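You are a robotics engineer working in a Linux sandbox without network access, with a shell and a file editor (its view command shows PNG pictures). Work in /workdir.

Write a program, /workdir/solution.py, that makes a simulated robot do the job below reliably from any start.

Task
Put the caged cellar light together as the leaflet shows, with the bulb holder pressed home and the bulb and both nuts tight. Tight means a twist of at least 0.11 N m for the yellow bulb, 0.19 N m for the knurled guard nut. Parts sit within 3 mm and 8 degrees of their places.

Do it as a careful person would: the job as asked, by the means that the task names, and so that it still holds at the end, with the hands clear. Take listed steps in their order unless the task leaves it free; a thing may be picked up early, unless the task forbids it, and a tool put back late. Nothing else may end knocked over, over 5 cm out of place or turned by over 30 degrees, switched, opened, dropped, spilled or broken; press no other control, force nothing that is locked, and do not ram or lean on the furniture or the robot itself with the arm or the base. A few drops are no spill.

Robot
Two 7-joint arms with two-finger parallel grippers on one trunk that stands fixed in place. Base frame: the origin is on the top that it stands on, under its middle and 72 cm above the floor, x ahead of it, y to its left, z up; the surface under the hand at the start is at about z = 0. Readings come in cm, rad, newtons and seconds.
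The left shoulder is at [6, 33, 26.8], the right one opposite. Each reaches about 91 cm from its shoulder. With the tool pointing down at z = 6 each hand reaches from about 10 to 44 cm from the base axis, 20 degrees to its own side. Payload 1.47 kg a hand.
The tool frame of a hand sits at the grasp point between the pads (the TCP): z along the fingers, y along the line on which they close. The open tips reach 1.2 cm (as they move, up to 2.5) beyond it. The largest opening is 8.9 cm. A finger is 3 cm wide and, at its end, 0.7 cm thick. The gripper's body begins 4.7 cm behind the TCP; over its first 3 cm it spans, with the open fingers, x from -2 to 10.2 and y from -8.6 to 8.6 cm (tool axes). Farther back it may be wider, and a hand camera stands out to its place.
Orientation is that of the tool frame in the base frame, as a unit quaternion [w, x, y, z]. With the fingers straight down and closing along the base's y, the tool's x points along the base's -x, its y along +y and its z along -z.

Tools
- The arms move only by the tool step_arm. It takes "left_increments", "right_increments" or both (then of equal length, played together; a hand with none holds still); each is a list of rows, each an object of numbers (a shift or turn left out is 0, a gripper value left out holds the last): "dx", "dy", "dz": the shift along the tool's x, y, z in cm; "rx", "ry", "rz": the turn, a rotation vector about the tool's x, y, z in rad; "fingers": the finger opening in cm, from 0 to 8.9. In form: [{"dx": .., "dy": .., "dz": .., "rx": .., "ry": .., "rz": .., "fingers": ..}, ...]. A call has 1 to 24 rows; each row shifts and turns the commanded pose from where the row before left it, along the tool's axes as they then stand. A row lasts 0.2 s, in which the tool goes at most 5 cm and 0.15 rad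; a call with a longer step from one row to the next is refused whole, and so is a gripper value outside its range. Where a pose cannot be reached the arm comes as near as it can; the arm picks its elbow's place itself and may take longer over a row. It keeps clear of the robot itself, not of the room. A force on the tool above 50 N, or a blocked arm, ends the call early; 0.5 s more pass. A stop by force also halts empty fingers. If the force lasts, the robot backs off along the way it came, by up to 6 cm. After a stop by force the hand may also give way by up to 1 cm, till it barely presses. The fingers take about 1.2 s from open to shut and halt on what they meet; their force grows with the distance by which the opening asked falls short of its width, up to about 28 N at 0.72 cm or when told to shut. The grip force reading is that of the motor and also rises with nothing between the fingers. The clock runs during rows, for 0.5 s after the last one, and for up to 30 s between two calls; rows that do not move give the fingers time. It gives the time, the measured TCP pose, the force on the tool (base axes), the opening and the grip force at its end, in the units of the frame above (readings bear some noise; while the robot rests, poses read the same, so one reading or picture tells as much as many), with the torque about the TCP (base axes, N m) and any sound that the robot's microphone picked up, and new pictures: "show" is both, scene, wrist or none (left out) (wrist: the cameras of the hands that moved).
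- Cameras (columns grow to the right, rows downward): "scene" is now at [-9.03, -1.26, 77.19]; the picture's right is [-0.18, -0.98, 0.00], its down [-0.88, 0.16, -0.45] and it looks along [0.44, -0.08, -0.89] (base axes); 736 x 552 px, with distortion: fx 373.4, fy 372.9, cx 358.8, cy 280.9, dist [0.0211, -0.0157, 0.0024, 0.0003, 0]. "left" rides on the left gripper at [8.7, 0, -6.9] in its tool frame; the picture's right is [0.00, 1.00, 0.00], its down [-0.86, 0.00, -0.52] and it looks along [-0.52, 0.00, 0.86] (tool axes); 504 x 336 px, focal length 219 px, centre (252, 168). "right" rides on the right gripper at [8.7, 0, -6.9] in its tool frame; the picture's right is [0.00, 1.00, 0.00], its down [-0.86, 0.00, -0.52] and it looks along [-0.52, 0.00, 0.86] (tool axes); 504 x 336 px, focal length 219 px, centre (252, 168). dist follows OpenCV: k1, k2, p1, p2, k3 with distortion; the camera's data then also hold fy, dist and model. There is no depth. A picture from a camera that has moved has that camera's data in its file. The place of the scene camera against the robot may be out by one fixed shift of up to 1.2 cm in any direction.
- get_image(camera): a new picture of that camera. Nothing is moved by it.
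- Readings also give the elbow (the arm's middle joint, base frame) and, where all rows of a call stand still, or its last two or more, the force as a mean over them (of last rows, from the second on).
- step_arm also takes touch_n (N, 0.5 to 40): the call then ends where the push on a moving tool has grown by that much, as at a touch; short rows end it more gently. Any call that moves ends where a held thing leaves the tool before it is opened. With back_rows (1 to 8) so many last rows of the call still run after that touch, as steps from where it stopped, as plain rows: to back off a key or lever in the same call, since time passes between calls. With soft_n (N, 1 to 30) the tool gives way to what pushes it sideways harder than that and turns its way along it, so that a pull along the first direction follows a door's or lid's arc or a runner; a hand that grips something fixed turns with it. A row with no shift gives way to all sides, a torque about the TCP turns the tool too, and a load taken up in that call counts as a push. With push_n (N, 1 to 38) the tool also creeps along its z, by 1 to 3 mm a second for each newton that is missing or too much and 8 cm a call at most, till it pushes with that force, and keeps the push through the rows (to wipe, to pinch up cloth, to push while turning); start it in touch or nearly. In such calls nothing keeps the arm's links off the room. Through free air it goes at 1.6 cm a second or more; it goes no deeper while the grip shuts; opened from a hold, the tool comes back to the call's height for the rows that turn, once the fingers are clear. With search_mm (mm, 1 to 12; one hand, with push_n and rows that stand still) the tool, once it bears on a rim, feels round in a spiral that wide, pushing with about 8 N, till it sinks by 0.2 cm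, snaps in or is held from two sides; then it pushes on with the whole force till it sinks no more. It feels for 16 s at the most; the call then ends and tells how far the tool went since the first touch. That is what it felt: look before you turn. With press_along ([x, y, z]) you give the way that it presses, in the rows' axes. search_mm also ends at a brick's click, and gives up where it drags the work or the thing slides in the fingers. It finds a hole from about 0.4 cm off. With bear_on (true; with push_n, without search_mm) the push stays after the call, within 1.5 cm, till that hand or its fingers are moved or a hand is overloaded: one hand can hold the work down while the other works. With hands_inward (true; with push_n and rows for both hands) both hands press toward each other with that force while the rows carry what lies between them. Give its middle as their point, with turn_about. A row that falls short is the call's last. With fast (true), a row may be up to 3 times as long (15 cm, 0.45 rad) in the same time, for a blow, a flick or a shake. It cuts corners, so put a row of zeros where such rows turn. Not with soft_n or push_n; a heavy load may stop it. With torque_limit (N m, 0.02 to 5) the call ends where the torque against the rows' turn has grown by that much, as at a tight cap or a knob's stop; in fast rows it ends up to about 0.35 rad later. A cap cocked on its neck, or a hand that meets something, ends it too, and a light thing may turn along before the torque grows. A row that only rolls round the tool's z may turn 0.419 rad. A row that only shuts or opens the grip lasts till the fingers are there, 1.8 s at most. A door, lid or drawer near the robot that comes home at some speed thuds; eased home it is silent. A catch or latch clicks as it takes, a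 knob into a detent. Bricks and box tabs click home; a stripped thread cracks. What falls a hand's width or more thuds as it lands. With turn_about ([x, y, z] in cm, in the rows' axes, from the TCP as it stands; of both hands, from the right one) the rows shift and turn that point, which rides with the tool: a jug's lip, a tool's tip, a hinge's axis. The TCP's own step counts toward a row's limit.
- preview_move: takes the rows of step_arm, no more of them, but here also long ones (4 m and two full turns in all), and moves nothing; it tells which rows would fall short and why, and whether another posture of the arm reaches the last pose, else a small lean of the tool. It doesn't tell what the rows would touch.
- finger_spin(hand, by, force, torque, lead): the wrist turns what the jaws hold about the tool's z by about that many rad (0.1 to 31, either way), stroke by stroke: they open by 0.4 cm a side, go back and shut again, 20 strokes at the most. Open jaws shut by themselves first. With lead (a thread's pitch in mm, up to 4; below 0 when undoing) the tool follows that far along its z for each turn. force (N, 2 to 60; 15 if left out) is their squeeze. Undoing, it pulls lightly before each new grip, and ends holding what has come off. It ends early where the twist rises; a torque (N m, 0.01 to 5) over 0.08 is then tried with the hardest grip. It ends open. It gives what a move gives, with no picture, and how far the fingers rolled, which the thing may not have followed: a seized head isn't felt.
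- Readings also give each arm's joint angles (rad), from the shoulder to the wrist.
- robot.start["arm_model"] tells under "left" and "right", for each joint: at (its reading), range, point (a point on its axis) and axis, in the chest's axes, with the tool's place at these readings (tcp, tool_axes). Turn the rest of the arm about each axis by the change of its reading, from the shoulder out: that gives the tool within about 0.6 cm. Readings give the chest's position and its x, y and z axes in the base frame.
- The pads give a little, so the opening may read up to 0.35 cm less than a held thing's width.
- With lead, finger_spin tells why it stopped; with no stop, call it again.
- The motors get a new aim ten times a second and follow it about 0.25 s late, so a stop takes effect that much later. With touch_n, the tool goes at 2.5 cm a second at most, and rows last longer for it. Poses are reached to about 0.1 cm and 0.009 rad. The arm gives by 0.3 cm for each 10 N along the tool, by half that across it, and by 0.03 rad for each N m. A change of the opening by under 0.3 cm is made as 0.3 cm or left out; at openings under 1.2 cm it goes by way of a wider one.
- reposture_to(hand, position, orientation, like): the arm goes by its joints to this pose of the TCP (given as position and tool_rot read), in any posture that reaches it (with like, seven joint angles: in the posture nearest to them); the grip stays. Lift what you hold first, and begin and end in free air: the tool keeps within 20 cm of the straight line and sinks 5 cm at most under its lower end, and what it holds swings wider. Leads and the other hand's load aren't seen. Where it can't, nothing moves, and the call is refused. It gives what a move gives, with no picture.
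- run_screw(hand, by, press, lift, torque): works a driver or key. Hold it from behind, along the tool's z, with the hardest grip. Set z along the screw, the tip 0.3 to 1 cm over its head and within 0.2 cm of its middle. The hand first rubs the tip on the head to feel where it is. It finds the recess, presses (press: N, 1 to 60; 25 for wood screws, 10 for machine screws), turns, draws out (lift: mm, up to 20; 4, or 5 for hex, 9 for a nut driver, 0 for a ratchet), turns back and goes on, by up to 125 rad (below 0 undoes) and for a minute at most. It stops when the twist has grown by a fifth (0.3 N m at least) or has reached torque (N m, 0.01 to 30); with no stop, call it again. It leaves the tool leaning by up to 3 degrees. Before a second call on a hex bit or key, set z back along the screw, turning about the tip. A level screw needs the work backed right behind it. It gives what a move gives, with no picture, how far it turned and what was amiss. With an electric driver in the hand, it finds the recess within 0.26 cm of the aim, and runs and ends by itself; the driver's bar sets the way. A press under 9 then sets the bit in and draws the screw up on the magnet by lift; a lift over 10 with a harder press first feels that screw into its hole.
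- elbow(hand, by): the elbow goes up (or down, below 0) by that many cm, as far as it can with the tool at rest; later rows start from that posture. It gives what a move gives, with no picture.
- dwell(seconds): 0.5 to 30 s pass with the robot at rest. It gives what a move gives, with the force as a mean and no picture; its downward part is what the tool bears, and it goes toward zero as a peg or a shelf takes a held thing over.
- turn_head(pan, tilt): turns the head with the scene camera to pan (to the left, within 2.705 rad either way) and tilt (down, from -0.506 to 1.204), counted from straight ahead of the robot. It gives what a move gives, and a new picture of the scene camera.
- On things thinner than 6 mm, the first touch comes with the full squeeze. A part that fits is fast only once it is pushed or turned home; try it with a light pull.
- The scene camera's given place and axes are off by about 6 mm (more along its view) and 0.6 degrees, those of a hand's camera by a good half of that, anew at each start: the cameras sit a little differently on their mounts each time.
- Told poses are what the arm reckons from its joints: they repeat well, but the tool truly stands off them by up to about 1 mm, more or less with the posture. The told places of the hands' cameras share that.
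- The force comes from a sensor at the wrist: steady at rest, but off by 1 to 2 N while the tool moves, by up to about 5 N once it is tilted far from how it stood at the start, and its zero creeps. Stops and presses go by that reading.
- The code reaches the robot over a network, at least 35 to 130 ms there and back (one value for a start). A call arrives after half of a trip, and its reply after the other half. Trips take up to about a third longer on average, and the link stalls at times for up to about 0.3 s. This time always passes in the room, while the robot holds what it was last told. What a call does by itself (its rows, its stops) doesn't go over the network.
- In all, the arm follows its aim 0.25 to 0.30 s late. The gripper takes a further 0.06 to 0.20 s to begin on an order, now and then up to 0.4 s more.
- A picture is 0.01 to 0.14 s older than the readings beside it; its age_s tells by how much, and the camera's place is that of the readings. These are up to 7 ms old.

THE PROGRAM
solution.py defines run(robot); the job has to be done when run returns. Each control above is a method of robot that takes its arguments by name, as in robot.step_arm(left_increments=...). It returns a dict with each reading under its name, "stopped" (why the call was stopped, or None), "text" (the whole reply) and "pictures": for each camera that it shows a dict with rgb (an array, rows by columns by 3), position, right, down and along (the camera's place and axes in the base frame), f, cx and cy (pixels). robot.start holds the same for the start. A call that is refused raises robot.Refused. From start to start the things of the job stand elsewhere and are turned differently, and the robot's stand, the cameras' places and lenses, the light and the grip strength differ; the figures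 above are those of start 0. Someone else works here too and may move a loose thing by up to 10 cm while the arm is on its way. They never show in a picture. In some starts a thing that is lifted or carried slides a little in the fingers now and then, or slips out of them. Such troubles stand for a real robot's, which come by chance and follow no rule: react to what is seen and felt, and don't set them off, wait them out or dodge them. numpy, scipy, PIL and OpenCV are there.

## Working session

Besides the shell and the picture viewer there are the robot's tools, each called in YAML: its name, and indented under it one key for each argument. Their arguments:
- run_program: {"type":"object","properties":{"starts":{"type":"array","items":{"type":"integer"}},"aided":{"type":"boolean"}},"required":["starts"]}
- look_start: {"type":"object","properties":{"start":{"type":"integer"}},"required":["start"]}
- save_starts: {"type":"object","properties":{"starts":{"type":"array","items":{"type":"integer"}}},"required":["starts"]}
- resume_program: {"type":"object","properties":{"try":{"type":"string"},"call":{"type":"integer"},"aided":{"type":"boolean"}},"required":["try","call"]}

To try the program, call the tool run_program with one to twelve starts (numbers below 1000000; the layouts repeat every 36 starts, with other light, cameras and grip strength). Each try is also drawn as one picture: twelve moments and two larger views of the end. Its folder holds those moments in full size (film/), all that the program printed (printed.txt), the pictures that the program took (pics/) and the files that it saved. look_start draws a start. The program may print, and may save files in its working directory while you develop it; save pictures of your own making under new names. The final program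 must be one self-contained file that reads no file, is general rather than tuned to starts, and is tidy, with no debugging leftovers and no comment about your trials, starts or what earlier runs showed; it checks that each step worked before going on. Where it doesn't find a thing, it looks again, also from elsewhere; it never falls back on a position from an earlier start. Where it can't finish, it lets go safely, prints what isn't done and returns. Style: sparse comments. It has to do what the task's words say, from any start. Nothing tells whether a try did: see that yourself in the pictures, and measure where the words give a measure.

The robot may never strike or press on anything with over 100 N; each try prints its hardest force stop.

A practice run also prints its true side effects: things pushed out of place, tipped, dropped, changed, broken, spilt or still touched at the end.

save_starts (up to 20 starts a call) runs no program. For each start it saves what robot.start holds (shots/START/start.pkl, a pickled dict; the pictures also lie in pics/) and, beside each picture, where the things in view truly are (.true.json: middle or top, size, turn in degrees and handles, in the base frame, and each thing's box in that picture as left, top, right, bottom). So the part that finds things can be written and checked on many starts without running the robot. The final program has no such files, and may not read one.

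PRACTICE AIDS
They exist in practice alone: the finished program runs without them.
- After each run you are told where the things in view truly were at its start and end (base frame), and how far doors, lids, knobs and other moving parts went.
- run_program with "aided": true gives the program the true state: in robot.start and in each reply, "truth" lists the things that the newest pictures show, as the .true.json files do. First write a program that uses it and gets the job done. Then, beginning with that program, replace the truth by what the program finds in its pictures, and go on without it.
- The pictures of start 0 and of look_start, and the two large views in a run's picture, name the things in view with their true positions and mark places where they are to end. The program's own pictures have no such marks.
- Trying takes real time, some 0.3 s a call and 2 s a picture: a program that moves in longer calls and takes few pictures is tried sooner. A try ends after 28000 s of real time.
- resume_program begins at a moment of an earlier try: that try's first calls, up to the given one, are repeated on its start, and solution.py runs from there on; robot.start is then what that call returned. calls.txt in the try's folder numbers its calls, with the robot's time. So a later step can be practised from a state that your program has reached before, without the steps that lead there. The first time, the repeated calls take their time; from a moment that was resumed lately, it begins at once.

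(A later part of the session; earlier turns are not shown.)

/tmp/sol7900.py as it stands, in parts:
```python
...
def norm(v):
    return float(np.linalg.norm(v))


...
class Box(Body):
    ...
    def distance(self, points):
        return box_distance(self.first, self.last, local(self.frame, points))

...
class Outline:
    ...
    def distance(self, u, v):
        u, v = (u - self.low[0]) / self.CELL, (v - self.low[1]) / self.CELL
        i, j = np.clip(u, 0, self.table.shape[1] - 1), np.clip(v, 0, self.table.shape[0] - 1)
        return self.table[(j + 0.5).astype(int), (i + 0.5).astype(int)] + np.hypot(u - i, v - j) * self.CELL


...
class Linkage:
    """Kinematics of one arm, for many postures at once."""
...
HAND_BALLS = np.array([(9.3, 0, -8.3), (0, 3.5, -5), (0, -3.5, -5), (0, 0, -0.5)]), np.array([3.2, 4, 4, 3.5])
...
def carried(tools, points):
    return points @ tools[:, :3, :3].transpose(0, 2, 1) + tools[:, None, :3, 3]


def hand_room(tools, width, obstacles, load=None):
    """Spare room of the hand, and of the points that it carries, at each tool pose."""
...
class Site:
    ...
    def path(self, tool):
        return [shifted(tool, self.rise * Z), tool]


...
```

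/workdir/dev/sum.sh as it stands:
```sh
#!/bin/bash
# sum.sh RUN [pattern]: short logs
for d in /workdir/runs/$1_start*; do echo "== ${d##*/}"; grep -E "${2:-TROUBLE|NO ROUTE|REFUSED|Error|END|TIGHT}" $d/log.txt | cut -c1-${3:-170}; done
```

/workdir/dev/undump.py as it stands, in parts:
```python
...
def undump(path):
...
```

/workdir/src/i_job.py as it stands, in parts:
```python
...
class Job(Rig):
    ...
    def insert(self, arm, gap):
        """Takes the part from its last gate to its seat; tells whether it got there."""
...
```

run_program:
  starts: [0,2,3,4,6,7,8,10,11,21,22,34]

```text
start 0: the program ran to its end; ended at 1613 s after 960 calls; force stops 0; side effects: none; picture: runs/044_start0/film.png
truly, at the start (base frame, cm): copper collar middle [42.5, -24.0, 1.6], turned 64.0 degrees; globe gasket middle [26.2, 8.8, 2.3], turned -90.0 degrees; glass globe middle [12.1, -1.1, 3.1], turned 92.0 degrees; wire guard middle [41.1, 7.7, 7.7], turned -144.0 degrees; porcelain bulb holder middle [36.2, -31.0, 4.2], turned -90.0 degrees; yellow bulb middle [45.3, -32.8, 1.7], turned 125.0 degrees; knurled guard nut middle [21.8, -36.7, 2.0], turned -56.0 degrees; knurled guard nut middle [19.9, -22.3, 1.2], turned 94.0 degrees; light base middle [31.8, -16.0, 3.9], turned -90.0 degrees; light parts board middle [31.2, -16.0, 1.6], turned -90.0 degrees; cellar light leaflet middle [63.3, -15.0, 13.3], turned -91.0 degrees
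truly, at the end (base frame, cm): copper collar middle [31.1, -15.9, 7.1], turned 47.0 degrees; globe gasket middle [31.0, -15.9, 4.4], turned 172.0 degrees; glass globe middle [31.0, -16.0, 10.3], turned -174.0 degrees; wire guard middle [31.0, -16.0, 11.8], turned -93.0 degrees; porcelain bulb holder middle [31.1, -15.9, 6.5], turned -92.0 degrees; yellow bulb middle [31.1, -15.9, 10.5], turned -79.0 degrees; knurled guard nut middle [31.4, -8.8, 6.4], turned -128.0 degrees; knurled guard nut middle [30.8, -23.1, 6.4], turned 23.0 degrees; lamp hood middle [42.5, 80.5, 5.0], turned -90.0 degrees; projector base middle [29.3, 56.7, 5.9], turned -90.0 degrees; projector leaflet middle [63.4, 54.0, 13.3], turned -90.0 degrees
calls 960 cpu 175 troubles 3

start 2: the program ran to its end; ended at 1392 s after 799 calls; force stops 0; side effects: none; picture: runs/044_start2/film.png
truly, at the start (base frame, cm): copper collar middle [18.8, -12.5, 1.4], turned -99.0 degrees; globe gasket middle [26.2, 13.8, 2.3], turned -90.0 degrees; glass globe middle [16.5, -1.7, 5.6], turned 8.0 degrees; wire guard middle [43.3, 10.8, 7.4], turned -136.0 degrees; porcelain bulb holder middle [36.2, -26.0, 4.2], turned -90.0 degrees; yellow bulb middle [49.0, -3.5, 1.8], turned -125.0 degrees; knurled guard nut middle [17.7, -21.8, 0.8], turned -178.0 degrees; knurled guard nut middle [19.2, -34.8, 0.8], turned 131.0 degrees; light base middle [31.8, -11.0, 3.9], turned -90.0 degrees; light parts board middle [31.2, -11.0, 1.6], turned -90.0 degrees; cellar light leaflet middle [62.3, -10.1, 13.3], turned -89.0 degrees; barrel holder middle [44.0, 31.3, 4.0], turned -90.0 degrees; projector lamp middle [34.8, 31.3, 4.6], turned -90.0 degrees
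truly, at the end (base frame, cm): copper collar middle [31.2, -11.2, 7.1], turned -57.0 degrees; globe gasket middle [31.2, -11.2, 4.4], turned -99.0 degrees; glass globe middle [31.2, -11.1, 10.3], turned 4.0 degrees; wire guard middle [31.1, -11.2, 11.8], turned -93.0 degrees; porcelain bulb holder middle [31.2, -11.2, 6.5], turned -92.0 degrees; yellow bulb middle [31.2, -11.2, 10.5], turned 15.0 degrees; knurled guard nut middle [31.5, -4.0, 6.4], turned 70.0 degrees; knurled guard nut middle [30.9, -18.4, 6.5], turned 154.0 degrees; lamp hood middle [42.5, 85.5, 5.0], turned -90.0 degrees; projector base middle [29.3, 61.7, 5.9], turned -90.0 degrees; projector leaflet middle [63.4, 59.0, 13.3], turned -90.0 degrees
calls 799 cpu 124 troubles 0

start 3: the program ran to its end; ended at 734 s after 412 calls; force stops 0; side effects: none; picture: runs/044_start3/film.png
truly, at the start (base frame, cm): copper collar middle [21.9, 7.4, 2.0], turned -137.0 degrees; globe gasket middle [26.2, 18.8, 2.3], turned -90.0 degrees; glass globe middle [39.7, 17.8, 6.8], turned -91.0 degrees; wire guard middle [45.5, -0.5, 6.5], turned 71.0 degrees; porcelain bulb holder middle [36.2, -21.0, 4.2], turned -90.0 degrees; yellow bulb middle [48.6, -20.1, 1.8], turned 130.0 degrees; knurled guard nut middle [43.8, -27.1, 0.8], turned -28.0 degrees; knurled guard nut middle [16.5, -25.3, 0.8], turned 119.0 degrees; light base middle [31.8, -6.0, 3.9], turned -90.0 degrees; light parts board middle [31.2, -6.0, 1.6], turned -90.0 degrees; projector lamp middle [34.8, 36.3, 4.6], turned -90.0 degrees; barrel holder middle [44.0, 36.3, 4.0], turned -90.0 degrees; cellar light leaflet middle [63.4, -6.0, 13.3], turned -90.0 degrees; knurled hood nut middle [26.5, 35.0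, 1.8], turned -90.0 degrees; projector parts board middle [36.0, 40.8, 1.4], turned -90.0 degrees; knurled hood nut middle [26.5, 40.6, 1.8], turned -90.0 degrees
truly, at the end (base frame, cm): copper collar middle [31.3, -6.3, 7.1], turned -139.0 degrees; globe gasket middle [31.2, -6.2, 4.5], turned -93.0 degrees; glass globe middle [31.3, -6.2, 10.3], turned -122.0 degrees; wire guard middle [31.2, -6.2, 11.8], turned 89.0 degrees; porcelain bulb holder middle [31.3, -6.3, 6.5], turned -92.0 degrees; yellow bulb middle [31.2, -6.3, 10.5], turned -45.0 degrees; knurled guard nut middle [43.8, -27.1, 0.8], turned -28.0 degrees; knurled guard nut middle [14.3, -30.1, 0.8], turned 118.0 degrees; light parts board middle [31.2, -6.1, 1.6], turned -90.0 degrees; light base middle [31.9, -6.3, 3.9], turned -92.0 degrees; projector base middle [29.3, 66.8, 5.9], turned -90.0 degrees; projector leaflet middle [63.3, 64.0, 13.3], turned -90.0 degrees; lamp hood middle [42.5, 90.5, 5.0], turned -90.0 degrees; lens barrel middle [44.7, 44.7, 3.6], turned -90.0 degrees; slide carrier middle [37.0, 44.3, 3.3], turned 0.0 degrees; fan wheel middle [31.5, 45.3, 2.2], turned -90.0 degrees
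EXC ~^^^^^^
  File "solution.py", line 2169, in g
    if s.failures>=LIMIT: raise Abort('too many failures')
                          ^^^^^^^^^^^^^^^^^^^^^^^^^^^^^^^^
<run_path>.Abort: too many failures

calls 412 cpu 180 troubles 3

start 4: the program ran to its end; ended at 287 s after 155 calls; force stops 0; side effects: none; picture: runs/044_start4/film.png
truly, at the start (base frame, cm): copper collar middle [19.5, -42.2, 1.5], turned -12.0 degrees; globe gasket middle [26.2, 3.8, 2.3], turned -90.0 degrees; glass globe middle [16.8, 6.3, 5.6], turned -16.0 degrees; wire guard middle [37.7, 0.8, 7.7], turned 76.0 degrees; porcelain bulb holder middle [36.2, -36.0, 4.2], turned -90.0 degrees; yellow bulb middle [31.7, -47.1, 3.0], turned -55.0 degrees; knurled guard nut middle [18.2, -48.7, 0.8], turned 142.0 degrees; knurled guard nut middle [20.2, -18.9, 1.1], turned -152.0 degrees; light base middle [31.8, -21.0, 3.9], turned -90.0 degrees; light parts board middle [31.2, -21.0, 1.6], turned -90.0 degrees; cellar light leaflet middle [54.9, -31.2, 13.3], turned -87.0 degrees; projector lamp middle [34.8, 21.3, 4.6], turned -90.0 degrees; barrel holder middle [44.0, 21.3, 4.0], turned -90.0 degrees; knurled hood nut middle [26.5, 20.0, 1.8], turned -90.0 degrees; projector parts board middle [36.0, 25.8, 1.4], turned -90.0 degrees; knurled hood nut middle [26.5, 25.6, 1.8], turned -90.0 degrees
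truly, at the end (base frame, cm): copper collar middle [31.4, -20.8, 7.1], turned 1.0 degrees; globe gasket middle [26.3, 3.7, 2.3], turned -90.0 degrees; glass globe middle [16.8, 6.3, 5.6], turned -16.0 degrees; wire guard middle [37.8, 0.7, 7.7], turned 76.0 degrees; porcelain bulb holder middle [31.4, -20.8, 6.5], turned -88.0 degrees; yellow bulb middle [31.8, -47.2, 3.0], turned -51.0 degrees; knurled guard nut middle [18.2, -48.7, 0.8], turned 142.0 degrees; knurled guard nut middle [20.2, -18.9, 1.1], turned -152.0 degrees; light parts board middle [31.3, -21.1, 1.6], turned -90.0 degrees; cellar light leaflet middle [54.9, -31.2, 13.3], turned -87.0 degrees; lamp hood middle [42.5, 75.5, 5.0], turned -90.0 degrees; light base middle [32.0, -20.9, 3.9], turned -89.0 degrees; brass-framed lens middle [29.5, 72.3, 3.7], turned -90.0 degrees; projector base middle [29.3, 51.7, 5.9], turned -90.0 degrees; projector leaflet middle [63.4, 49.0, 13.3], turned -90.0 degrees
EXC ~^^^^^^
  File "solution.py", line 2169, in g
    if s.failures>=LIMIT: raise Abort('too many failures')
                          ^^^^^^^^^^^^^^^^^^^^^^^^^^^^^^^^
<run_path>.Abort: too many failures

calls 155 cpu 101 troubles 3

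start 6: the program ran to its end; ended at 1358 s after 795 calls; force stops 0; side effects: none; picture: runs/044_start6/film.png
truly, at the start (base frame, cm): copper collar middle [39.9, -26.5, 0.8], turned 20.0 degrees; globe gasket middle [21.2, 13.8, 2.3], turned -90.0 degrees; glass globe middle [12.0, -15.7, 6.1], turned 9.0 degrees; wire guard middle [41.0, 8.4, 7.0], turned -66.0 degrees; porcelain bulb holder middle [31.2, -26.0, 4.2], turned -90.0 degrees; yellow bulb middle [26.2, -37.6, 3.0], turned 160.0 degrees; knurled guard nut middle [35.6, -7.0, 2.0], turned 134.0 degrees; knurled guard nut middle [39.5, -38.7, 0.8], turned -60.0 degrees; cellar light leaflet middle [58.4, -11.0, 13.3], turned -90.0 degrees; light base middle [26.8, -11.0, 3.9], turned -90.0 degrees; light parts board middle [26.2, -11.0, 1.6], turned -90.0 degrees; barrel holder middle [39.0, 31.3, 4.0], turned -90.0 degrees; projector lamp middle [29.8, 31.3, 4.6], turned -90.0 degrees
truly, at the end (base frame, cm): copper collar middle [26.0, -10.6, 7.1], turned 123.0 degrees; globe gasket middle [25.8, -10.7, 4.4], turned -109.0 degrees; glass globe middle [25.9, -10.7, 10.3], turned 53.0 degrees; wire guard middle [25.9, -10.6, 11.8], turned -92.0 degrees; porcelain bulb holder middle [25.9, -10.6, 6.5], turned -92.0 degrees; yellow bulb middle [25.9, -10.6, 10.5], turned 150.0 degrees; knurled guard nut middle [26.1, -3.5, 6.4], turned 8.0 degrees; knurled guard nut middle [25.7, -17.9, 6.4], turned -86.0 degrees; projector leaflet middle [58.4, 59.0, 13.3], turned -90.0 degrees; projector base middle [24.3, 61.7, 5.9], turned -90.0 degrees; lens barrel middle [39.7, 39.6, 3.6], turned -90.0 degrees
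calls 795 cpu 138 troubles 0

start 7: the program ran to its end; ended at 1387 s after 832 calls; force stops 0; side effects: none; picture: runs/044_start7/film.png
truly, at the start (base frame, cm): copper collar middle [20.8, 4.0, 1.9], turned -7.0 degrees; globe gasket middle [26.2, 13.8, 2.3], turned -90.0 degrees; glass globe middle [17.6, -24.1, 6.2], turned 4.0 degrees; wire guard middle [40.5, 14.8, 7.7], turned 158.0 degrees; porcelain bulb holder middle [36.2, -26.0, 4.2], turned -90.0 degrees; yellow bulb middle [30.2, -33.7, 3.0], turned -26.0 degrees; knurled guard nut middle [40.8, -37.1, 2.0], turned 0.0 degrees; knurled guard nut middle [44.8, -13.7, 0.8], turned -151.0 degrees; light base middle [31.8, -11.0, 3.9], turned -90.0 degrees; light parts board middle [31.2, -11.0, 1.6], turned -90.0 degrees; cellar light leaflet middle [59.0, -19.1, 13.3], turned -90.0 degrees
truly, at the end (base frame, cm): copper collar middle [31.1, -11.1, 7.1], turned 170.0 degrees; globe gasket middle [31.1, -11.1, 4.4], turned -88.0 degrees; glass globe middle [31.1, -11.1, 10.3], turned -45.0 degrees; wire guard middle [31.2, -11.1, 11.8], turned 86.0 degrees; porcelain bulb holder middle [31.2, -11.0, 6.5], turned -93.0 degrees; yellow bulb middle [31.2, -11.0, 10.5], turned -81.0 degrees; knurled guard nut middle [30.8, -18.2, 6.4], turned 176.0 degrees; knurled guard nut middle [31.5, -3.9, 6.4], turned 170.0 degrees; lamp hood middle [42.5, 85.5, 5.0], turned -90.0 degrees; projector base middle [29.3, 61.7, 5.9], turned -90.0 degrees; projector leaflet middle [63.4, 59.0, 13.3], turned -90.0 degrees
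calls 832 cpu 156 troubles 1

start 8: the program ran to its end; ended at 1349 s after 822 calls; force stops 0; side effects: none; picture: runs/044_start8/film.png
truly, at the start (base frame, cm): copper collar middle [40.4, -19.4, 0.8], turned 100.0 degrees; globe gasket middle [21.2, 18.8, 2.3], turned -90.0 degrees; glass globe middle [21.2, 9.0, 6.8], turned -90.0 degrees; wire guard middle [37.8, 14.8, 7.5], turned 40.0 degrees; porcelain bulb holder middle [31.2, -21.0, 4.2], turned -90.0 degrees; yellow bulb middle [18.5, -22.2, 2.9], turned 73.0 degrees; knurled guard nut middle [14.0, 2.9, 0.8], turned 77.0 degrees; knurled guard nut middle [37.9, -33.1, 0.8], turned -72.0 degrees; cellar light leaflet middle [58.4, -6.0, 13.3], turned -90.0 degrees; light base middle [26.8, -6.0, 3.9], turned -90.0 degrees; light parts board middle [26.2, -6.0, 1.6], turned -90.0 degrees; barrel holder middle [39.0, 36.3, 4.0], turned -90.0 degrees; projector lamp middle [29.8, 36.3, 4.6], turned -90.0 degrees
truly, at the end (base frame, cm): copper collar middle [26.1, -5.6, 7.1], turned 96.0 degrees; globe gasket middle [26.1, -5.6, 4.4], turned -37.0 degrees; glass globe middle [26.1, -5.6, 10.3], turned -109.0 degrees; wire guard middle [26.0, -5.6, 11.8], turned 87.0 degrees; porcelain bulb holder middle [26.1, -5.6, 6.5], turned -93.0 degrees; yellow bulb middle [26.1, -5.6, 10.5], turned -151.0 degrees; knurled guard nut middle [26.4, 1.6, 6.4], turned -56.0 degrees; knurled guard nut middle [25.7, -12.8, 6.4], turned -77.0 degrees; projector leaflet middle [58.3, 64.0, 13.3], turned -90.0 degrees; projector base middle [24.3, 66.8, 5.9], turned -90.0 degrees; lamp hood middle [37.5, 90.5, 5.0], turned -90.0 degrees; lens barrel middle [39.7, 44.7, 3.6], turned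 -90.0 degrees; slide carrier middle [32.0, 44.3, 3.3], turned 0.0 degrees; fan wheel middle [26.5, 45.3, 2.2], turned -90.0 degrees
calls 822 cpu 134 troubles 0

start 10: the program ran to its end; ended at 1555 s after 931 calls; force stops 0; side effects: none; picture: runs/044_start10/film.png
truly, at the start (base frame, cm): copper collar middle [13.6, 0.9, 0.8], turned -38.0 degrees; globe gasket middle [21.2, 18.8, 2.3], turned -90.0 degrees; glass globe middle [39.8, -7.8, 6.2], turned -167.0 degrees; wire guard middle [40.2, 14.0, 7.1], turned -108.0 degrees; porcelain bulb holder middle [31.2, -21.0, 4.2], turned -90.0 degrees; yellow bulb middle [41.7, -22.1, 1.8], turned -20.0 degrees; knurled guard nut middle [12.4, -16.4, 0.8], turned 77.0 degrees; knurled guard nut middle [25.0, -32.5, 2.0], turned 46.0 degrees; cellar light leaflet middle [57.7, -1.8, 13.3], turned -92.0 degrees; light base middle [26.8, -6.0, 3.9], turned -90.0 degrees; light parts board middle [26.2, -6.0, 1.6], turned -90.0 degrees
truly, at the end (base frame, cm): copper collar middle [26.4, -5.9, 7.1], turned -82.0 degrees; globe gasket middle [26.3, -5.9, 4.4], turned -87.0 degrees; glass globe middle [26.3, -5.8, 10.3], turned -149.0 degrees; wire guard middle [26.3, -5.9, 11.8], turned -93.0 degrees; porcelain bulb holder middle [26.4, -5.8, 6.5], turned -93.0 degrees; yellow bulb middle [26.4, -5.8, 10.5], turned 126.0 degrees; knurled guard nut middle [26.7, 1.3, 6.4], turned -96.0 degrees; knurled guard nut middle [26.0, -13.1, 6.4], turned 40.0 degrees; projector leaflet middle [58.4, 64.0, 13.3], turned -90.0 degrees; projector base middle [24.3, 66.7, 5.9], turned -90.0 degrees; lamp hood middle [37.5, 90.5, 5.0], turned -90.0 degrees; lens barrel middle [39.7, 44.6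, 3.6], turned -90.0 degrees; slide carrier middle [32.0, 44.3, 3.3], turned 0.0 degrees; fan wheel middle [26.5, 45.3, 2.2], turned -90.0 degrees
calls 931 cpu 159 troubles 1

start 11: the program ran to its end; ended at 1461 s after 844 calls; force stops 0; side effects: none; picture: runs/044_start11/film.png
truly, at the start (base frame, cm): copper collar middle [17.2, -25.4, 0.8], turned 33.0 degrees; globe gasket middle [26.2, 13.8, 2.3], turned -90.0 degrees; glass globe middle [12.2, -15.0, 3.2], turned -93.0 degrees; wire guard middle [41.1, 6.7, 7.7], turned -12.0 degrees; porcelain bulb holder middle [36.2, -26.0, 4.2], turned -90.0 degrees; yellow bulb middle [48.1, -21.5, 1.8], turned 40.0 degrees; knurled guard nut middle [31.6, -39.0, 2.0], turned 39.0 degrees; knurled guard nut middle [43.9, -40.7, 0.8], turned -166.0 degrees; light base middle [31.8, -11.0, 3.9], turned -90.0 degrees; light parts board middle [31.2, -11.0, 1.6], turned -90.0 degrees; cellar light leaflet middle [62.7, -15.7, 13.3], turned -88.0 degrees
truly, at the end (base frame, cm): copper collar middle [31.7, -10.6, 7.1], turned 29.0 degrees; globe gasket middle [31.5, -10.6, 4.4], turned -77.0 degrees; glass globe middle [31.6, -10.6, 10.3], turned -91.0 degrees; wire guard middle [31.6, -10.6, 11.8], turned -94.0 degrees; porcelain bulb holder middle [31.6, -10.6, 6.5], turned -93.0 degrees; yellow bulb middle [31.6, -10.6, 10.5], turned -46.0 degrees; knurled guard nut middle [32.0, -3.5, 6.4], turned -111.0 degrees; knurled guard nut middle [31.2, -17.8, 6.4], turned -151.0 degrees; lamp hood middle [42.5, 85.5, 5.0], turned -90.0 degrees; projector base middle [29.3, 61.8, 5.9], turned -90.0 degrees; projector leaflet middle [63.3, 59.0, 13.3], turned -90.0 degrees
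calls 844 cpu 153 troubles 0

start 21: the program ran to its end; ended at 592 s after 330 calls; force stops 0; side effects: none; picture: runs/044_start21/film.png
truly, at the start (base frame, cm): copper collar middle [43.6, -23.5, 0.8], turned 114.0 degrees; globe gasket middle [26.2, 13.8, 2.3], turned -90.0 degrees; glass globe middle [16.4, -1.9, 5.6], turned 15.0 degrees; wire guard middle [36.0, 9.0, 7.7], turned -90.0 degrees; porcelain bulb holder middle [36.2, -26.0, 4.2], turned -90.0 degrees; yellow bulb middle [43.1, -37.7, 1.7], turned 40.0 degrees; knurled guard nut middle [22.6, -42.7, 0.8], turned -17.0 degrees; knurled guard nut middle [37.4, -40.5, 2.0], turned 155.0 degrees; light base middle [31.8, -11.0, 3.9], turned -90.0 degrees; light parts board middle [31.2, -11.0, 1.6], turned -90.0 degrees; cellar light leaflet middle [59.5, -6.8, 13.3], turned -90.0 degrees
truly, at the end (base frame, cm): copper collar middle [31.2, -11.5, 7.1], turned 126.0 degrees; globe gasket middle [24.8, 13.7, 2.3], turned -91.0 degrees; glass globe middle [16.4, -1.9, 5.6], turned 15.0 degrees; wire guard middle [36.0, 8.7, 7.7], turned -90.0 degrees; porcelain bulb holder middle [31.3, -11.5, 6.5], turned -93.0 degrees; yellow bulb middle [31.2, -11.5, 10.5], turned -67.0 degrees; knurled guard nut middle [37.3, -40.8, 2.0], turned 155.0 degrees; knurled hood nut middle [26.5, 30.0, 1.8], turned -90.0 degrees; projector lamp middle [34.8, 31.3, 4.6], turned -90.0 degrees; knurled hood nut middle [26.5, 35.6, 1.8], turned -90.0 degrees; barrel holder middle [44.0, 31.3, 4.0], turned -90.0 degrees; projector parts board middle [36.0, 35.8, 1.4], turned -90.0 degrees; fan wheel middle [31.5, 40.3, 2.2], turned -90.0 degrees; slide carrier middle [37.0, 39.3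, 3.3], turned 0.0 degrees; fan cap middle [25.5, 41.4, 1.6], turned -90.0 degrees; light base middle [31.9, -11.6, 3.9], turned -93.0 degrees
EXC ~^^^^^^
  File "solution.py", line 2169, in g
    if s.failures>=LIMIT: raise Abort('too many failures')
                          ^^^^^^^^^^^^^^^^^^^^^^^^^^^^^^^^
<run_path>.Abort: too many failures

calls 330 cpu 72 troubles 4

start 22: the program ran to its end; ended at 634 s after 360 calls; force stops 0; side effects: none; picture: runs/044_start22/film.png
truly, at the start (base frame, cm): copper collar middle [39.4, -28.2, 0.8], turned 90.0 degrees; globe gasket middle [21.2, 18.8, 2.3], turned -90.0 degrees; glass globe middle [8.0, 7.8, 3.1], turned -75.0 degrees; wire guard middle [37.7, 18.2, 7.6], turned -165.0 degrees; porcelain bulb holder middle [31.2, -21.0, 4.2], turned -90.0 degrees; yellow bulb middle [12.4, -7.0, 1.8], turned 101.0 degrees; knurled guard nut middle [34.2, -38.0, 0.8], turned -21.0 degrees; knurled guard nut middle [11.4, -18.2, 0.8], turned 26.0 degrees; light base middle [26.8, -6.0, 3.9], turned -90.0 degrees; light parts board middle [26.2, -6.0, 1.6], turned -90.0 degrees; cellar light leaflet middle [57.8, -5.6, 13.3], turned -88.0 degrees
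truly, at the end (base frame, cm): glass globe middle [7.9, 7.8, 3.1], turned -75.0 degrees; wire guard middle [37.8, 18.2, 7.5], turned -165.0 degrees; knurled guard nut middle [34.2, -38.0, 0.8], turned -21.0 degrees; knurled guard nut middle [11.4, -18.2, 0.8], turned 26.0 degrees; light base middle [26.9, -6.1, 3.9], turned -93.0 degrees; light parts board middle [26.2, -6.0, 1.6], turned -90.0 degrees; knurled hood nut middle [21.5, 35.0, 1.8], turned -90.0 degrees; projector lamp middle [29.8, 36.3, 4.6], turned -90.0 degrees; projector leaflet middle [58.3, 64.0, 13.3], turned -90.0 degrees; knurled hood nut middle [21.5, 40.6, 1.8], turned -90.0 degrees; projector base middle [24.3, 66.8, 5.9], turned -90.0 degrees; lamp hood middle [37.5, 90.5, 5.0], turned -90.0 degrees; projector parts board middle [31.0, 40.8, 1.4], turned -90.0 degrees; fan cap middle [20.5, 46.4, 1.6], turned -90.0 degrees; barrel holder middle [39.0, 36.3, 4.0], turned -90.0 degrees; lens barrel middle [39.7, 44.7, 3.6], turned -90.0 degrees
EXC ~^^^^^^
  File "solution.py", line 2169, in g
    if s.failures>=LIMIT: raise Abort('too many failures')
                          ^^^^^^^^^^^^^^^^^^^^^^^^^^^^^^^^
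<run_path>.Abort: too many failures

calls 360 cpu 114 troubles 3

start 34: the program ran to its end; ended at 1423 s after 874 calls; force stops 0; side effects: none; picture: runs/044_start34/film.png
truly, at the start (base frame, cm): globe gasket middle [26.2, -6.2, 2.3], turned -90.0 degrees; glass globe middle [46.1, -21.2, 5.6], turned 6.0 degrees; wire guard middle [44.4, -4.8, 7.2], turned -120.0 degrees; porcelain bulb holder middle [36.2, -46.0, 4.2], turned -90.0 degrees; yellow bulb middle [46.1, -31.6, 1.8], turned 4.0 degrees; knurled guard nut middle [44.7, -42.6, 0.8], turned -6.0 degrees; knurled guard nut middle [40.7, -59.5, 2.0], turned 117.0 degrees; barrel holder middle [44.0, 11.3, 4.0], turned -90.0 degrees; projector lamp middle [34.8, 11.3, 4.6], turned -90.0 degrees; lens barrel middle [44.7, 19.7, 3.6], turned -90.0 degrees; projector parts board middle [36.0, 15.8, 1.4], turned -90.0 degrees; slide carrier middle [37.0, 19.3, 3.3], turned 0.0 degrees; knurled hood nut middle [26.5, 10.0, 1.8], turned -90.0 degrees; knurled hood nut middle [26.5, 15.6, 1.8], turned -90.0 degrees; light base middle [31.8, -31.0, 3.9], turned -90.0 degrees; fan wheel middle [31.5, 20.3, 2.2], turned -90.0 degrees
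truly, at the end (base frame, cm): copper collar middle [31.5, -30.7, 7.1], turned -26.0 degrees; globe gasket middle [31.4, -30.9, 4.4], turned -165.0 degrees; glass globe middle [31.5, -30.8, 10.3], turned -13.0 degrees; wire guard middle [31.4, -30.7, 11.8], turned -94.0 degrees; porcelain bulb holder middle [31.5, -30.8, 6.5], turned -93.0 degrees; yellow bulb middle [31.5, -30.8, 10.5], turned -122.0 degrees; knurled guard nut middle [31.9, -23.6, 6.4], turned 156.0 degrees; knurled guard nut middle [31.1, -38.0, 6.4], turned 162.0 degrees
calls 874 cpu 154 troubles 1
```

```bash
cd /workdir
dev/sum.sh 044 "TROUBLE|REFUSED|TIGHT.* 0\.[123]" 130; cat /tmp/dry_all.txt | cut -c1-700 | grep -n "FAILED\|!" 
```

```text
== 044_start0
TROUBLE the bulb has left the hand
TIGHT bulb 0.170 after 5 strokes of 120
TROUBLE the guard has left the hand
TIGHT left nut 0.257 after 26 strokes of 90
TIGHT left nut 0.265 after 27 strokes of 90
TROUBLE the right nut has left the hand
TIGHT right nut 0.120 after 22 strokes of 90
TIGHT right nut 0.242 after 23 strokes of 90
TIGHT right nut 0.288 after 24 strokes of 90
TIGHT left nut 0.280 after 28 strokes of 90
== 044_start10
TIGHT bulb 0.180 after 5 strokes of 120
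TROUBLE the left nut has left the hand
TIGHT left nut 0.109 after 26 strokes of 90
TIGHT left nut 0.258 after 27 strokes of 90
TIGHT left nut 0.272 after 28 strokes of 90
TIGHT right nut 0.211 after 23 strokes of 90
TIGHT right nut 0.288 after 24 strokes of 90
TIGHT left nut 0.279 after 29 strokes of 90
== 044_start11
TIGHT bulb 0.190 after 5 strokes of 120
TIGHT left nut 0.266 after 27 strokes of 90
TIGHT left nut 0.260 after 28 strokes of 90
TIGHT right nut 0.152 after 22 strokes of 90
TIGHT right nut 0.274 after 23 strokes of 90
TIGHT left nut 0.244 after 29 strokes of 90
TIGHT left nut 0.279 after 30 strokes of 90
== 044_start2
TIGHT bulb 0.185 after 5 strokes of 120
TIGHT left nut 0.208 after 26 strokes of 90
TIGHT left nut 0.292 after 27 strokes of 90
TIGHT right nut 0.152 after 22 strokes of 90
TIGHT right nut 0.272 after 23 strokes of 90
TIGHT left nut 0.272 after 28 strokes of 90
== 044_start21
TROUBLE the hand did not come round the collar
TIGHT bulb 0.175 after 5 strokes of 120
TROUBLE the left arm finds no free way
TROUBLE the left arm finds no free way
TROUBLE the left arm finds no free way
== 044_start22
TIGHT bulb 0.190 after 5 strokes of 120
  #287 reposture_to REFUSED it found no way there; nothing moved {'hand': 'left', 'position': [9.01, 10.34, 34.9], 'orientation': 
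TROUBLE reposture_to was refused: it found no way there; nothing moved
  #319 reposture_to REFUSED it found no way there; nothing moved {'hand': 'left', 'position': [9.05, 10.34, 33.66], 'orientation':
TROUBLE reposture_to was refused: it found no way there; nothing moved
TROUBLE the right arm finds no free way
== 044_start3
TIGHT bulb 0.190 after 5 strokes of 120
  #393 reposture_to REFUSED it found no way there; nothing moved {'hand': 'right', 'position': [15.54, -29.91, 8.92], 'orientation
TROUBLE reposture_to was refused: it found no way there; nothing moved
TROUBLE no hand can take the left nut as it lies
TROUBLE no hand can take the left nut as it lies
== 044_start34
TIGHT bulb 0.180 after 5 strokes of 120
TROUBLE the hand did not come round the left nut
TIGHT left nut 0.119 after 31 strokes of 75
TIGHT left nut 0.275 after 32 strokes of 75
TIGHT right nut 0.126 after 26 strokes of 75
TIGHT right nut 0.152 after 27 strokes of 75
TIGHT right nut 0.239 after 28 strokes of 75
TIGHT right nut 0.281 after 29 strokes of 75
TIGHT left nut 0.292 after 33 strokes of 75
== 044_start4
TROUBLE no hand can take the bulb as it lies
  #146 reposture_to REFUSED it found no way there; nothing moved {'hand': 'right', 'position': [30.82, -45.9, 11.07], 'orientation
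TROUBLE reposture_to was refused: it found no way there; nothing moved
TROUBLE no hand can take the bulb as it lies
== 044_start6
TIGHT bulb 0.185 after 5 strokes of 120
TIGHT left nut 0.299 after 26 strokes of 90
TIGHT right nut 0.224 after 23 strokes of 90
TIGHT right nut 0.296 after 24 strokes of 90
TIGHT left nut 0.271 after 27 strokes of 90
== 044_start7
TROUBLE no hand can take the bulb as it lies
TIGHT bulb 0.180 after 5 strokes of 120
TIGHT left nut 0.254 after 26 strokes of 90
TIGHT left nut 0.255 after 27 strokes of 90
TIGHT right nut 0.149 after 22 strokes of 90
TIGHT right nut 0.256 after 23 strokes of 90
TIGHT right nut 0.312 after 24 strokes of 90
TIGHT left nut 0.287 after 28 strokes of 90
== 044_start8
TIGHT bulb 0.184 after 5 strokes of 120
TIGHT left nut 0.168 after 26 strokes of 90
TIGHT left nut 0.284 after 27 strokes of 90
TIGHT right nut 0.137 after 22 strokes of 90
TIGHT right nut 0.225 after 23 strokes of 90
TIGHT right nut 0.306 after 24 strokes of 90
TIGHT left nut 0.315 after 28 strokes of 90
10:9 ho[r0/0 c0.7 w28,35,85 7s] co[r0/0 c1.1 w28,37,85 4s] bu[r36/45 c4.1 w33,35,65 r120 10s] ga[w28,46,67 2s] gl[r0/0 c0.8 w28,45,100 6s] gu[l12/0 c2.3 w26,34,85 2s] le[r29/30 c4.1 w27,34,70 r90 9s] ri[!no hand can take right nut as it lies*4 FAILED 69s] t503 n292 p107 cpu111
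13:12 ho[r0/0 c1.0 det1*2 w28,35,90 6s] co[l14/14 c4.1 det1 det3 w29,48,144 det2 5s] bu[r27/53 c3.2 w33,35,85 r120 8s] ga[det1*4 !left noway*2 w28,46,71 7s] gl[l0/0 c0.3 w28,45,10 4s] gu[l6/0 c1.2 det2 w30,32,30 det1 2s] le[r14/15 c2.7 w32,34,19 r90 8s] ri[r44/44 c5.8 w27,34,100 det2 l90 8s] t683 n395 p122 cpu50
14:13 ho[r0/0 c0.7 w28,35,89 5s] co[l0/0 c2.8 w28,37,94 5s] bu[r21/37 c5.0-> l9/72 c5.8 w24,37,104 l120 15s] ga[!left noway*4 FAILED 5s] gl[r0/0 c0.8 w31,44,10 4s] gu[l14/0 c1.5 w26,34,100 1s] le[r16/15 c3.3 w27,34,69 r90 7s] ri[r9/14 c3.1 w27,34,179 l90 det3 10s] t706 n406 p117 cpu53
18:17 ho[r0/0 c0.7 w28,35,84 5s] co[l0/0 c1.2 w33,25,9 3s] bu[l37/45 c3.6 detX*12 norouter1(1s)*6 norouter0(1s)*6 !right noway NOWATCH l120 20s] ga[det2 w28,46,115 2s] gl[det2*2 det1*2 r30/90 c6.4 w31,44,84 6s] gu[det3 det1 l11/0 c1.5 w31,43,65 2s] le[r15/15 c3.3 w32,34,19 r90 8s] ri[r30/29 c4.4 w27,34,135 det1 l90 9s] t588 n339 p108 cpu56
22:21 ho[r0/0 c0.7 w28,35,84 7s] co[r0/0 c1.6 w28,37,85 5s] bu[r39/45 c3.9 det2 w33,24,64 det3 r120 12s] ga[!left noway*4 FAILED 7s] gl[r0/0 c0.5 det4*2 w31,44,100 6s] gu[l0/0 c1.3 w26,34,60 2s] le[r11/15 c2.2 w27,34,99 r90 11s] ri[r14/14 c4.1 w27,34,179 l90 det2 12s] t656 n375 p112 cpu64
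25:24 ho[r0/0 c0.9 det1*2 w28,35,89 8s] co[r0/0 c1.5 w33,25,79 5s] bu[r38/45 c2.5 det1*2 w24,37,155 r120 9s] ga[det2 w28,46,91 det1 3s] gl[det1 l0/0 c0.8 w28,45,10 7s] gu[l7/0 c1.2 det1 w26,34,64 det2 3s] le[!no hand can take left nut as it lies*4 FAILED 80s] ri[r15/14 c3.1 w27,34,179 l90 11s] t518 n300 p107 cpu129
```

```bash
cd /workdir; cat dev/why.py dev/undump.py; grep -h REFUSED runs/044_start*/log.txt; for s in 3 4 22; do echo == $s; grep -B12 REFUSED runs/044_start$s/log.txt | grep -v "^search" | cut -c1-170 | head -16; done
```

```text
"""why.py start:parts [n]: explains the n-th failed route of a dry run"""
import sys; N=int(sys.argv[2]) if len(sys.argv)>2 else 1; arg=sys.argv[1]; sys.argv=sys.argv[:1]
exec(open('/workdir/dev/dry.py').read().split("if __name__")[0])
_r=Arm.route; cnt=[0]
def nm(job,t):
    for k,v in vars(job).items():
        if v is t: return k
    return getattr(t,'name','mast' if t.shape is MAST else 'links' if isinstance(t.shape.bodies[0],Balls) else 'hand')
def rt(s,goal,high):
    r=_r(s,goal,high)
    if r is None:
        cnt[0]+=1
        if cnt[0]==N:
            print('FAIL',s.side,high,s.joints,goal,s.held and s.held.name,'w',s.width,[f.name for f in traceback.extract_stack()[3:-1]]); print('other',s.other.joints,s.other.pose[:3,3])
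            def al(q):
                r=s.aloft(q,s.obstacles())
                if r is None: print('no aloft'); return s.raised(q,10)
                return r
            ob=s.obstacles()+[s.rig.canopy]*high
            for tag,a,b in (('up',s.joints,al(s.joints)),('mid',al(s.joints),al(goal)),('down',al(goal),goal)):
                for q in np.linspace(a,b,3 if tag!='mid' else 9):
                    T=s.linkage.chain(q)[2]; o=ob if tag=='mid' else s.obstacles()
                    h=[hand_room(T,s.width,[t],s.load)[0] for t in o]; l=[s.links_room(q,[t])[0] for t in o]
                    print(tag,q,T[0,:3,3],'hand %.1f %s links %.1f %s self %.1f'%(min(h),nm(s.rig,o[np.argmin(h)]),min(l),nm(s.rig,o[np.argmin(l)]),s.links_room(q,[])[0]))
            sys.exit()
    return r
Arm.route=rt
dry(int(arg.split(':')[0]),[int(c) for c in arg.split(':')[1]])
import sys,pickle; sys.path.insert(0,'/workdir/src')
from i_job import *
np.set_printoptions(precision=2,suppress=True,linewidth=200)
class R:
    class Refused(Exception): pass
def undump(path):
    d=pickle.load(open(path,'rb')); r=R(); r.start=d['start']; job=Job(r); job.state=d['state']
    for t,T in zip(job.things,d['things']): t.T=T
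    for p,v in zip(job.parts,d['parts']): p.T,p.seat,p.seated,p.done=v
    for a,(o,g),(h,grip,c) in zip(job.arms,d['mounts'],d['held']):
        a.mount.offset,a.mount.grey=o,g; a.held=None if h is None else job.parts[h]; a.grip=grip; a.caution=c; a.aimed=a.pose
    job.canopy=Thing(Shape(hull=[LOOSE_ROOM]),job.board.T)
    return job,d
  #287 reposture_to REFUSED it found no way there; nothing moved {'hand': 'left', 'position': [9.01, 10.34, 34.9], 'orientation': [-0.04, 0.89, -0.4, -0.22], 'like': [0.85, -0.57, 0.22, 2.18, 0.32, 1.92, 0.21]} from [0.878, -0.555, 0.147, 2.634, 0.466, 1.368, -2.337]
  #319 reposture_to REFUSED it found no way there; nothing moved {'hand': 'left', 'position': [9.05, 10.34, 33.66], 'orientation': [-0.04, 0.89, -0.4, -0.22], 'like': [0.85, -0.57, 0.22, 2.22, 0.31, 1.88, 0.21]} from [0.887, -0.559, 0.136, 2.634, 0.464, 1.365, -2.337]
  #393 reposture_to REFUSED it found no way there; nothing moved {'hand': 'right', 'position': [15.54, -29.91, 8.92], 'orientation': [-0.45, -0.12, 0.88, -0.06], 'like': [1.44, -0.21, -1.19, 2.74, -0.12, 1.43, -2.97]} from [0.986, -0.464, -0.689, 2.641, -0.101, 1.813, -2.878]
  #146 reposture_to REFUSED it found no way there; nothing moved {'hand': 'right', 'position': [30.82, -45.9, 11.07], 'orientation': [-0.06, 0.79, -0.59, 0.14], 'like': [-1.02, -0.84, 0.71, 3.05, 0.96, 0.69, 0.11]} from [-1.059, -1.072, 0.473, 2.878, 0.639, 1.079, 0.258]
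== 3
  #381 t650 repost r   [ 21.52 -40.47  22.38] F [ 0.4 -0.5  0.7] Tz -0.020 w 3.81 
  #383 t653 repost r   [ 20.22 -26.66  21.99] F [ 0.7 -0.8  1. ] Tz -0.110 w 3.81 
  #384 t654 repost r   [ 20.19 -26.68   6.95] F [ 0.6 -0.4  0.9] Tz -0.050 w 3.81 
  #386 t657 repost r   [ 20.31 -26.69  21.92] F [ 0.2 -0.5  0.7] Tz -0.050 w 3.81 
  #387 t658 repost r   [ 21.09 -31.3   21.99] F [ 0.5 -0.6  1. ] Tz -0.040 w 3.81 
  #388 t660 repost r   [ 21.12 -31.27   7.01] F [ 0.4 -1.   0.8] Tz -0.080 w 3.81 
LOCATED left nut [ 14.53 -30.18  -0.  ] tilt 0.0 yaw -0.1 like 0.60 o032 cpu 106
PLAN left nut right cost 7.8 gap 0.0 tilts 54 54 final cpu 114
  #390 t671 repost r   [ 21.14 -31.26  22.01] F [ 0.9 -0.2  0.9] Tz 0.020 w 3.81 
  #391 t675 repost r   [ 18.18 -30.02  26.92] F [ 0.8 -0.5  0.6] Tz -0.050 w 3.81 
  #392 t678 repost r   [ 15.56 -29.88  18.89] F [ 0.8 -0.2  1. ] Tz -0.050 w 3.81 
  #393 reposture_to REFUSED it found no way there; nothing moved {'hand': 'right', 'position': [15.54, -29.91, 8.92], 'orientation': [-0.45, -0.12, 0.88, -0.06], 'like': 
== 4
  #137 t261 repost r   [ 34.3  -51.4   19.67] F [ 0.8 -1.1 -1.3] Tz -0.010 w 6.24 
  #138 t263 repost r   [ 26.91 -51.28  26.09] F [ 2.2 -0.8 -1.5] Tz 0.220 w 6.24 
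  #139 t265 repost r   [ 23.33 -52.3   20.75] F [ 2.8  0.6 -0.6] Tz 0.120 w 6.24 
  #140 t266 repost r   [ 23.43 -52.27  10.71] F [ 3.5  0.4 -0.6] Tz 0.180 w 6.24 
LOCATED bulb [ 33.26 -50.92   2.3 ] tilt 81.7 yaw 105.3 like 0.47 o011 cpu 79
PLAN bulb right cost 6.8 gap 0.0 tilts 17 72 final cpu 80
  #142 t269 repost r   [ 23.41 -52.34  20.75] F [ 3.1  0.8 -0.8] Tz 0.130 w 6.24 
  #143 t270 step_a r 1  [ 23.43 -52.33  20.74] F [ 3.   0.7 -0.9] Tz 0.130 w 5.76 
NO ROUTE right True [-1.63 -0.48  0.09  2.71  0.79  1.51  2.66] [ 0.46 -0.36 -0.79  2.64  2.65 -0.5  -1.81]
  #144 t273 repost r   [ 27.57 -48.51  25.86] F [ 1.4  0.2 -0.6] Tz 0.050 w 5.76 
  #145 t275 repost r   [ 30.75 -45.88  21.03] F [0.5 0.3 0.5] Tz 0.000 w 5.76 
  #146 reposture_to REFUSED it found no way there; nothing moved {'hand': 'right', 'position': [30.82, -45.9, 11.07], 'orientation': [-0.06, 0.79, -0.59, 0.14], 'like': [
== 22
LOCATED globe [14.15  7.63  3.53] tilt 93.5 yaw 0.1 like 0.42 o022 cpu 77
PLAN globe left cost 4.3 gap 0.0 tilts 27 30 rest [8.14 9.34 3.52] tilt 93.7 yaw -90.0 cpu 84
  #276 t474 step_a l 1  [ 9.34  3.22 18.93] F [0.  0.5 0. ] Tz 0.010 w 7.65 
  #277 t478 repost l   [13.83  9.06 19.93] F [-0.2  0.4 -0.1] Tz 0.030 w 7.65 
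  #278 t479 repost l   [10.55  7.78 10.  ] F [ 0.1  0.2 -0.1] Tz 0.020 w 7.65 
  #280 t482 step_a l 8 {'touch_n': 6} [10.57  7.74  5.27] F [-0.1  0.4  0. ] Tz 0.030 w 7.65 
  #281 t483 step_a l 5 {'touch_n': 5} [10.57  7.74  4.02] F [-0.1  0.3  0.1] Tz 0.030 w 7.65 
STAYS globe 0.5 True 0.26 
  #283 t486 step_a l 1  [10.58  7.74  4.03] F [-0.2  0.2  0.1] Tz 0.070 w 5.89 
  #284 t487 step_a l 5 {'touch_n': 12} [10.59  7.72  6.07] F [-0.7  0.2 -1.6] Tz 0.010 w 5.89 
  #285 t489 step_a l 5  [10.6   7.75 10.03] F [-0.2  0.3 -2.1] Tz 0.020 w 5.89 
  #286 t490 repost l   [10.62  7.79 20.  ] F [ 0.3  0.4 -1.7] Tz 0.030 w 5.89 
  #287 reposture_to REFUSED it found no way there; nothing moved {'hand': 'left', 'position': [9.01, 10.34, 34.9], 'orientation': [-0.04, 0.89, -0.4, -0.22], 'like': [0.8
--
LOCATED globe [14.11  7.65  3.53] tilt 93.3 yaw 0.5 like 0.42 o023 cpu 90
PLAN globe left cost 4.5 gap 0.0 tilts 27 30 rest [8.14 9.34 3.52] tilt 93.7 yaw -90.0 cpu 98
```

```bash
cd /workdir; ls runs/044_start{3,4,22}/dump*; cat > /tmp/t.py <<'EOF'
import sys; sys.path.insert(0,'/workdir/dev')
from undump import *
import glob
cases=[(22,0,[0.878,-0.555,0.147,2.634,0.466,1.368,-2.337],[0.85,-0.57,0.22,2.18,0.32,1.92,0.21]),
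(3,1,[0.986,-0.464,-0.689,2.641,-0.101,1.813,-2.878],[1.44,-0.21,-1.19,2.74,-0.12,1.43,-2.97]),
(4,1,[-1.059,-1.072,0.473,2.878,0.639,1.079,0.258],[-1.02,-0.84,0.71,3.05,0.96,0.69,0.11])]
for s,a,q0,q1 in cases:
    job,d=undump(sorted(glob.glob(f'/workdir/runs/044_start{s}/dump_plan*'))[-1]); arm=job.arms[a]; L=arm.linkage
    if s==22: print(L.range.T)
    for q in np.linspace(q0,q1,6):
        balls,tools=L.balls(q)
        outer=np.concatenate([balls[:,7:],carried(tools,HAND_BALLS[0])],1); radii=np.r_[Linkage.RADII[7:],HAND_BALLS[1]]
        gaps=np.linalg.norm(outer[:,3:,None]-balls[:,None,:8],axis=-1)-radii[3:,None]-Linkage.RADII[:8]
        col=L.column.distance(outer[0],30)-radii; mast=job.things[1].distance(np.r_[balls[0],outer[0,-4:]],30)-np.r_[Linkage.RADII,HAND_BALLS[1]]
        i,j=np.unravel_index(gaps[0].argmin(),gaps[0].shape)
        print(s,q,tools[0,:3,3],'self %.1f (%d,%d) col %.1f (%d) mast %.1f (%d)'%(gaps.min(),i+3,j,col.min(),col.argmin(),mast.min(),mast.argmin()),'handmast %.1f'%hand_room(tools,6,[job.things[1]])[0],'cam',outer[0,6],'wrist',balls[0,9],'j7',balls[0,11])
EOF
python /tmp/t.py
```

```text
runs/044_start22/dump_plan_119.pkl
runs/044_start22/dump_plan_275.pkl
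runs/044_start22/dump_plan_30.pkl
runs/044_start22/dump_plan_307.pkl
runs/044_start22/dump_plan_339.pkl
runs/044_start22/dump_plan_75.pkl
runs/044_start22/dump_route_71.pkl
runs/044_start3/dump_plan_124.pkl
runs/044_start3/dump_plan_273.pkl
runs/044_start3/dump_plan_29.pkl
runs/044_start3/dump_plan_316.pkl
runs/044_start3/dump_plan_389.pkl
runs/044_start3/dump_plan_402.pkl
runs/044_start3/dump_plan_412.pkl
runs/044_start3/dump_plan_80.pkl
runs/044_start4/dump_plan_129.pkl
runs/044_start4/dump_plan_141.pkl
runs/044_start4/dump_plan_155.pkl
runs/044_start4/dump_plan_29.pkl
runs/044_start4/dump_plan_78.pkl
runs/044_start4/dump_route_143.pkl
[[-3.05 -2.02 -3.05 -0.05 -3.05 -1.66 -3.05]
 [ 3.05  2.06  3.05  3.16  3.05  3.11  3.05]]
22 [ 0.88 -0.56  0.15  2.63  0.47  1.37 -2.34] [10.57  7.81 19.98] self 10.8 (3,7) col 12.2 (1) mast 4.2 (13) handmast 2.0 cam [ 6.01  7.85 31.58] wrist [18.08 14.06 43.93] j7 [20.25  7.51 39.17]
22 [ 0.87 -0.56  0.16  2.54  0.44  1.48 -1.83] [10.29  7.71 22.99] self 10.9 (3,7) col 12.5 (7) mast 3.2 (13) handmast 2.0 cam [ 6.36  3.25 33.95] wrist [18.05 13.09 47.07] j7 [19.84  6.5  42.21]
22 [ 0.87 -0.56  0.18  2.45  0.41  1.59 -1.32] [ 9.98  7.92 26.01] self 11.1 (3,7) col 13.2 (7) mast 4.9 (13) handmast 2.0 cam [ 8.1  -0.22 35.27] wrist [17.81 12.34 50.26] j7 [19.26  5.77 45.29]
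22 [ 0.86 -0.56  0.19  2.36  0.38  1.7  -0.81] [ 9.63  8.43 29.04] self 10.9 (4,7) col 14.9 (9) mast 5.9 (14) handmast 2.0 cam [10.91 -1.81 36.03] wrist [17.35 11.83 53.49] j7 [18.51  5.31 48.37]
22 [ 0.86 -0.57  0.21  2.27  0.35  1.81 -0.3 ] [ 9.24  9.23 32.05] self 10.5 (5,7) col 14.1 (9) mast 4.9 (14) handmast 2.0 cam [14.21 -1.11 36.93] wrist [16.68 11.55 56.72] j7 [17.61  5.13 51.43]
22 [ 0.85 -0.57  0.22  2.18  0.32  1.92  0.21] [ 8.8  10.28 35.05] self 9.8 (5,7) col 13.8 (8) mast 4.7 (14) handmast 2.0 cam [17.2   1.82 38.68] wrist [15.81 11.51 59.91] j7 [16.57  5.22 54.45]
3 [ 0.99 -0.46 -0.69  2.64 -0.1   1.81 -2.88] [ 15.59 -29.89  18.88] self 4.4 (6,0) col 0.5 (9) mast 17.4 (0) handmast 2.0 cam [ 16.8  -29.54  31.28] wrist [ 30.64 -26.38  39.62] j7 [ 32.4  -25.37  31.5 ]
3 [ 1.08 -0.41 -0.79  2.66 -0.1   1.74 -2.9 ] [ 15.69 -29.48  16.76] self 4.5 (6,0) col 0.7 (9) mast 17.9 (0) handmast 2.0 cam [ 17.08 -29.3   29.15] wrist [ 30.98 -26.08  37.34] j7 [ 32.67 -25.09  29.2 ]
3 [ 1.17 -0.36 -0.89  2.68 -0.11  1.66 -2.91] [ 15.69 -29.24  14.68] self 4.7 (6,0) col 0.8 (9) mast 18.4 (0) handmast 2.0 cam [ 17.17 -29.15  27.06] wrist [ 31.09 -25.83  35.18] j7 [ 32.75 -24.92  27.03]
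3 [ 1.26 -0.31 -0.99  2.7  -0.11  1.58 -2.93] [ 15.65 -29.21  12.68] self 5.0 (6,0) col 0.8 (9) mast 18.9 (0) handmast 2.0 cam [ 17.12 -29.11  25.05] wrist [ 31.01 -25.66  33.18] j7 [ 32.71 -24.89  25.02]
3 [ 1.35 -0.26 -1.09  2.72 -0.12  1.51 -2.95] [ 15.61 -29.39  10.76] self 5.4 (6,0) col 0.7 (9) mast 19.4 (0) handmast 2.0 cam [ 16.99 -29.21  23.15] wrist [ 30.76 -25.58  31.38] j7 [ 32.58 -25.01  23.22]
3 [ 1.44 -0.21 -1.19  2.74 -0.12  1.43 -2.97] [ 15.65 -29.78   8.97] self 5.8 (6,0) col 0.6 (9) mast 19.9 (0) handmast 2.0 cam [ 16.81 -29.47  21.37] wrist [ 30.4  -25.62  29.8 ] j7 [ 32.39 -25.27  21.67]
4 [-1.06 -1.07  0.47  2.88  0.64  1.08  0.26] [ 30.75 -45.88  21.01] self 9.1 (5,0) col 7.0 (2) mast 2.2 (4) handmast 2.0 cam [ 30.87 -54.06  30.42] wrist [ 21.09 -36.77  43.22] j7 [ 24.55 -44.2   41.53]
4 [-1.05 -1.03  0.52  2.91  0.7   1.    0.23] [ 31.39 -45.87  18.98] self 8.6 (5,0) col 6.0 (2) mast 3.0 (4) handmast 2.0 cam [ 31.52 -54.11  28.33] wrist [ 21.69 -36.9   41.22] j7 [ 25.03 -44.38  39.46]
4 [-1.04 -0.98  0.57  2.95  0.77  0.92  0.2 ] [ 31.72 -45.86  16.95] self 8.2 (5,0) col 5.3 (2) mast 3.8 (4) handmast 2.0 cam [ 31.85 -54.13  26.28] wrist [ 22.08 -36.93  39.23] j7 [ 25.26 -44.46  37.41]
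4 [-1.04 -0.93  0.62  2.98  0.83  0.85  0.17] [ 31.74 -45.87  14.94] self 7.7 (5,0) col 4.5 (1) mast 4.6 (4) handmast 2.0 cam [ 31.87 -54.12  24.27] wrist [ 22.29 -36.86  37.27] j7 [ 25.26 -44.46  35.39]
4 [-1.03 -0.89  0.66  3.02  0.9   0.77  0.14] [ 31.44 -45.9   12.98] self 7.2 (5,0) col 3.5 (1) mast 5.4 (4) handmast 2.0 cam [ 31.58 -54.11  22.36] wrist [ 22.3  -36.69  35.36] j7 [ 25.03 -44.37  33.45]
4 [-1.02 -0.84  0.71  3.05  0.96  0.69  0.11] [ 30.83 -45.98  11.1 ] self 6.7 (5,0) col 2.7 (1) mast 6.2 (4) handmast 2.0 cam [ 30.99 -54.11  20.55] wrist [ 22.12 -36.45  33.52] j7 [ 24.59 -44.22  31.6 ]
```

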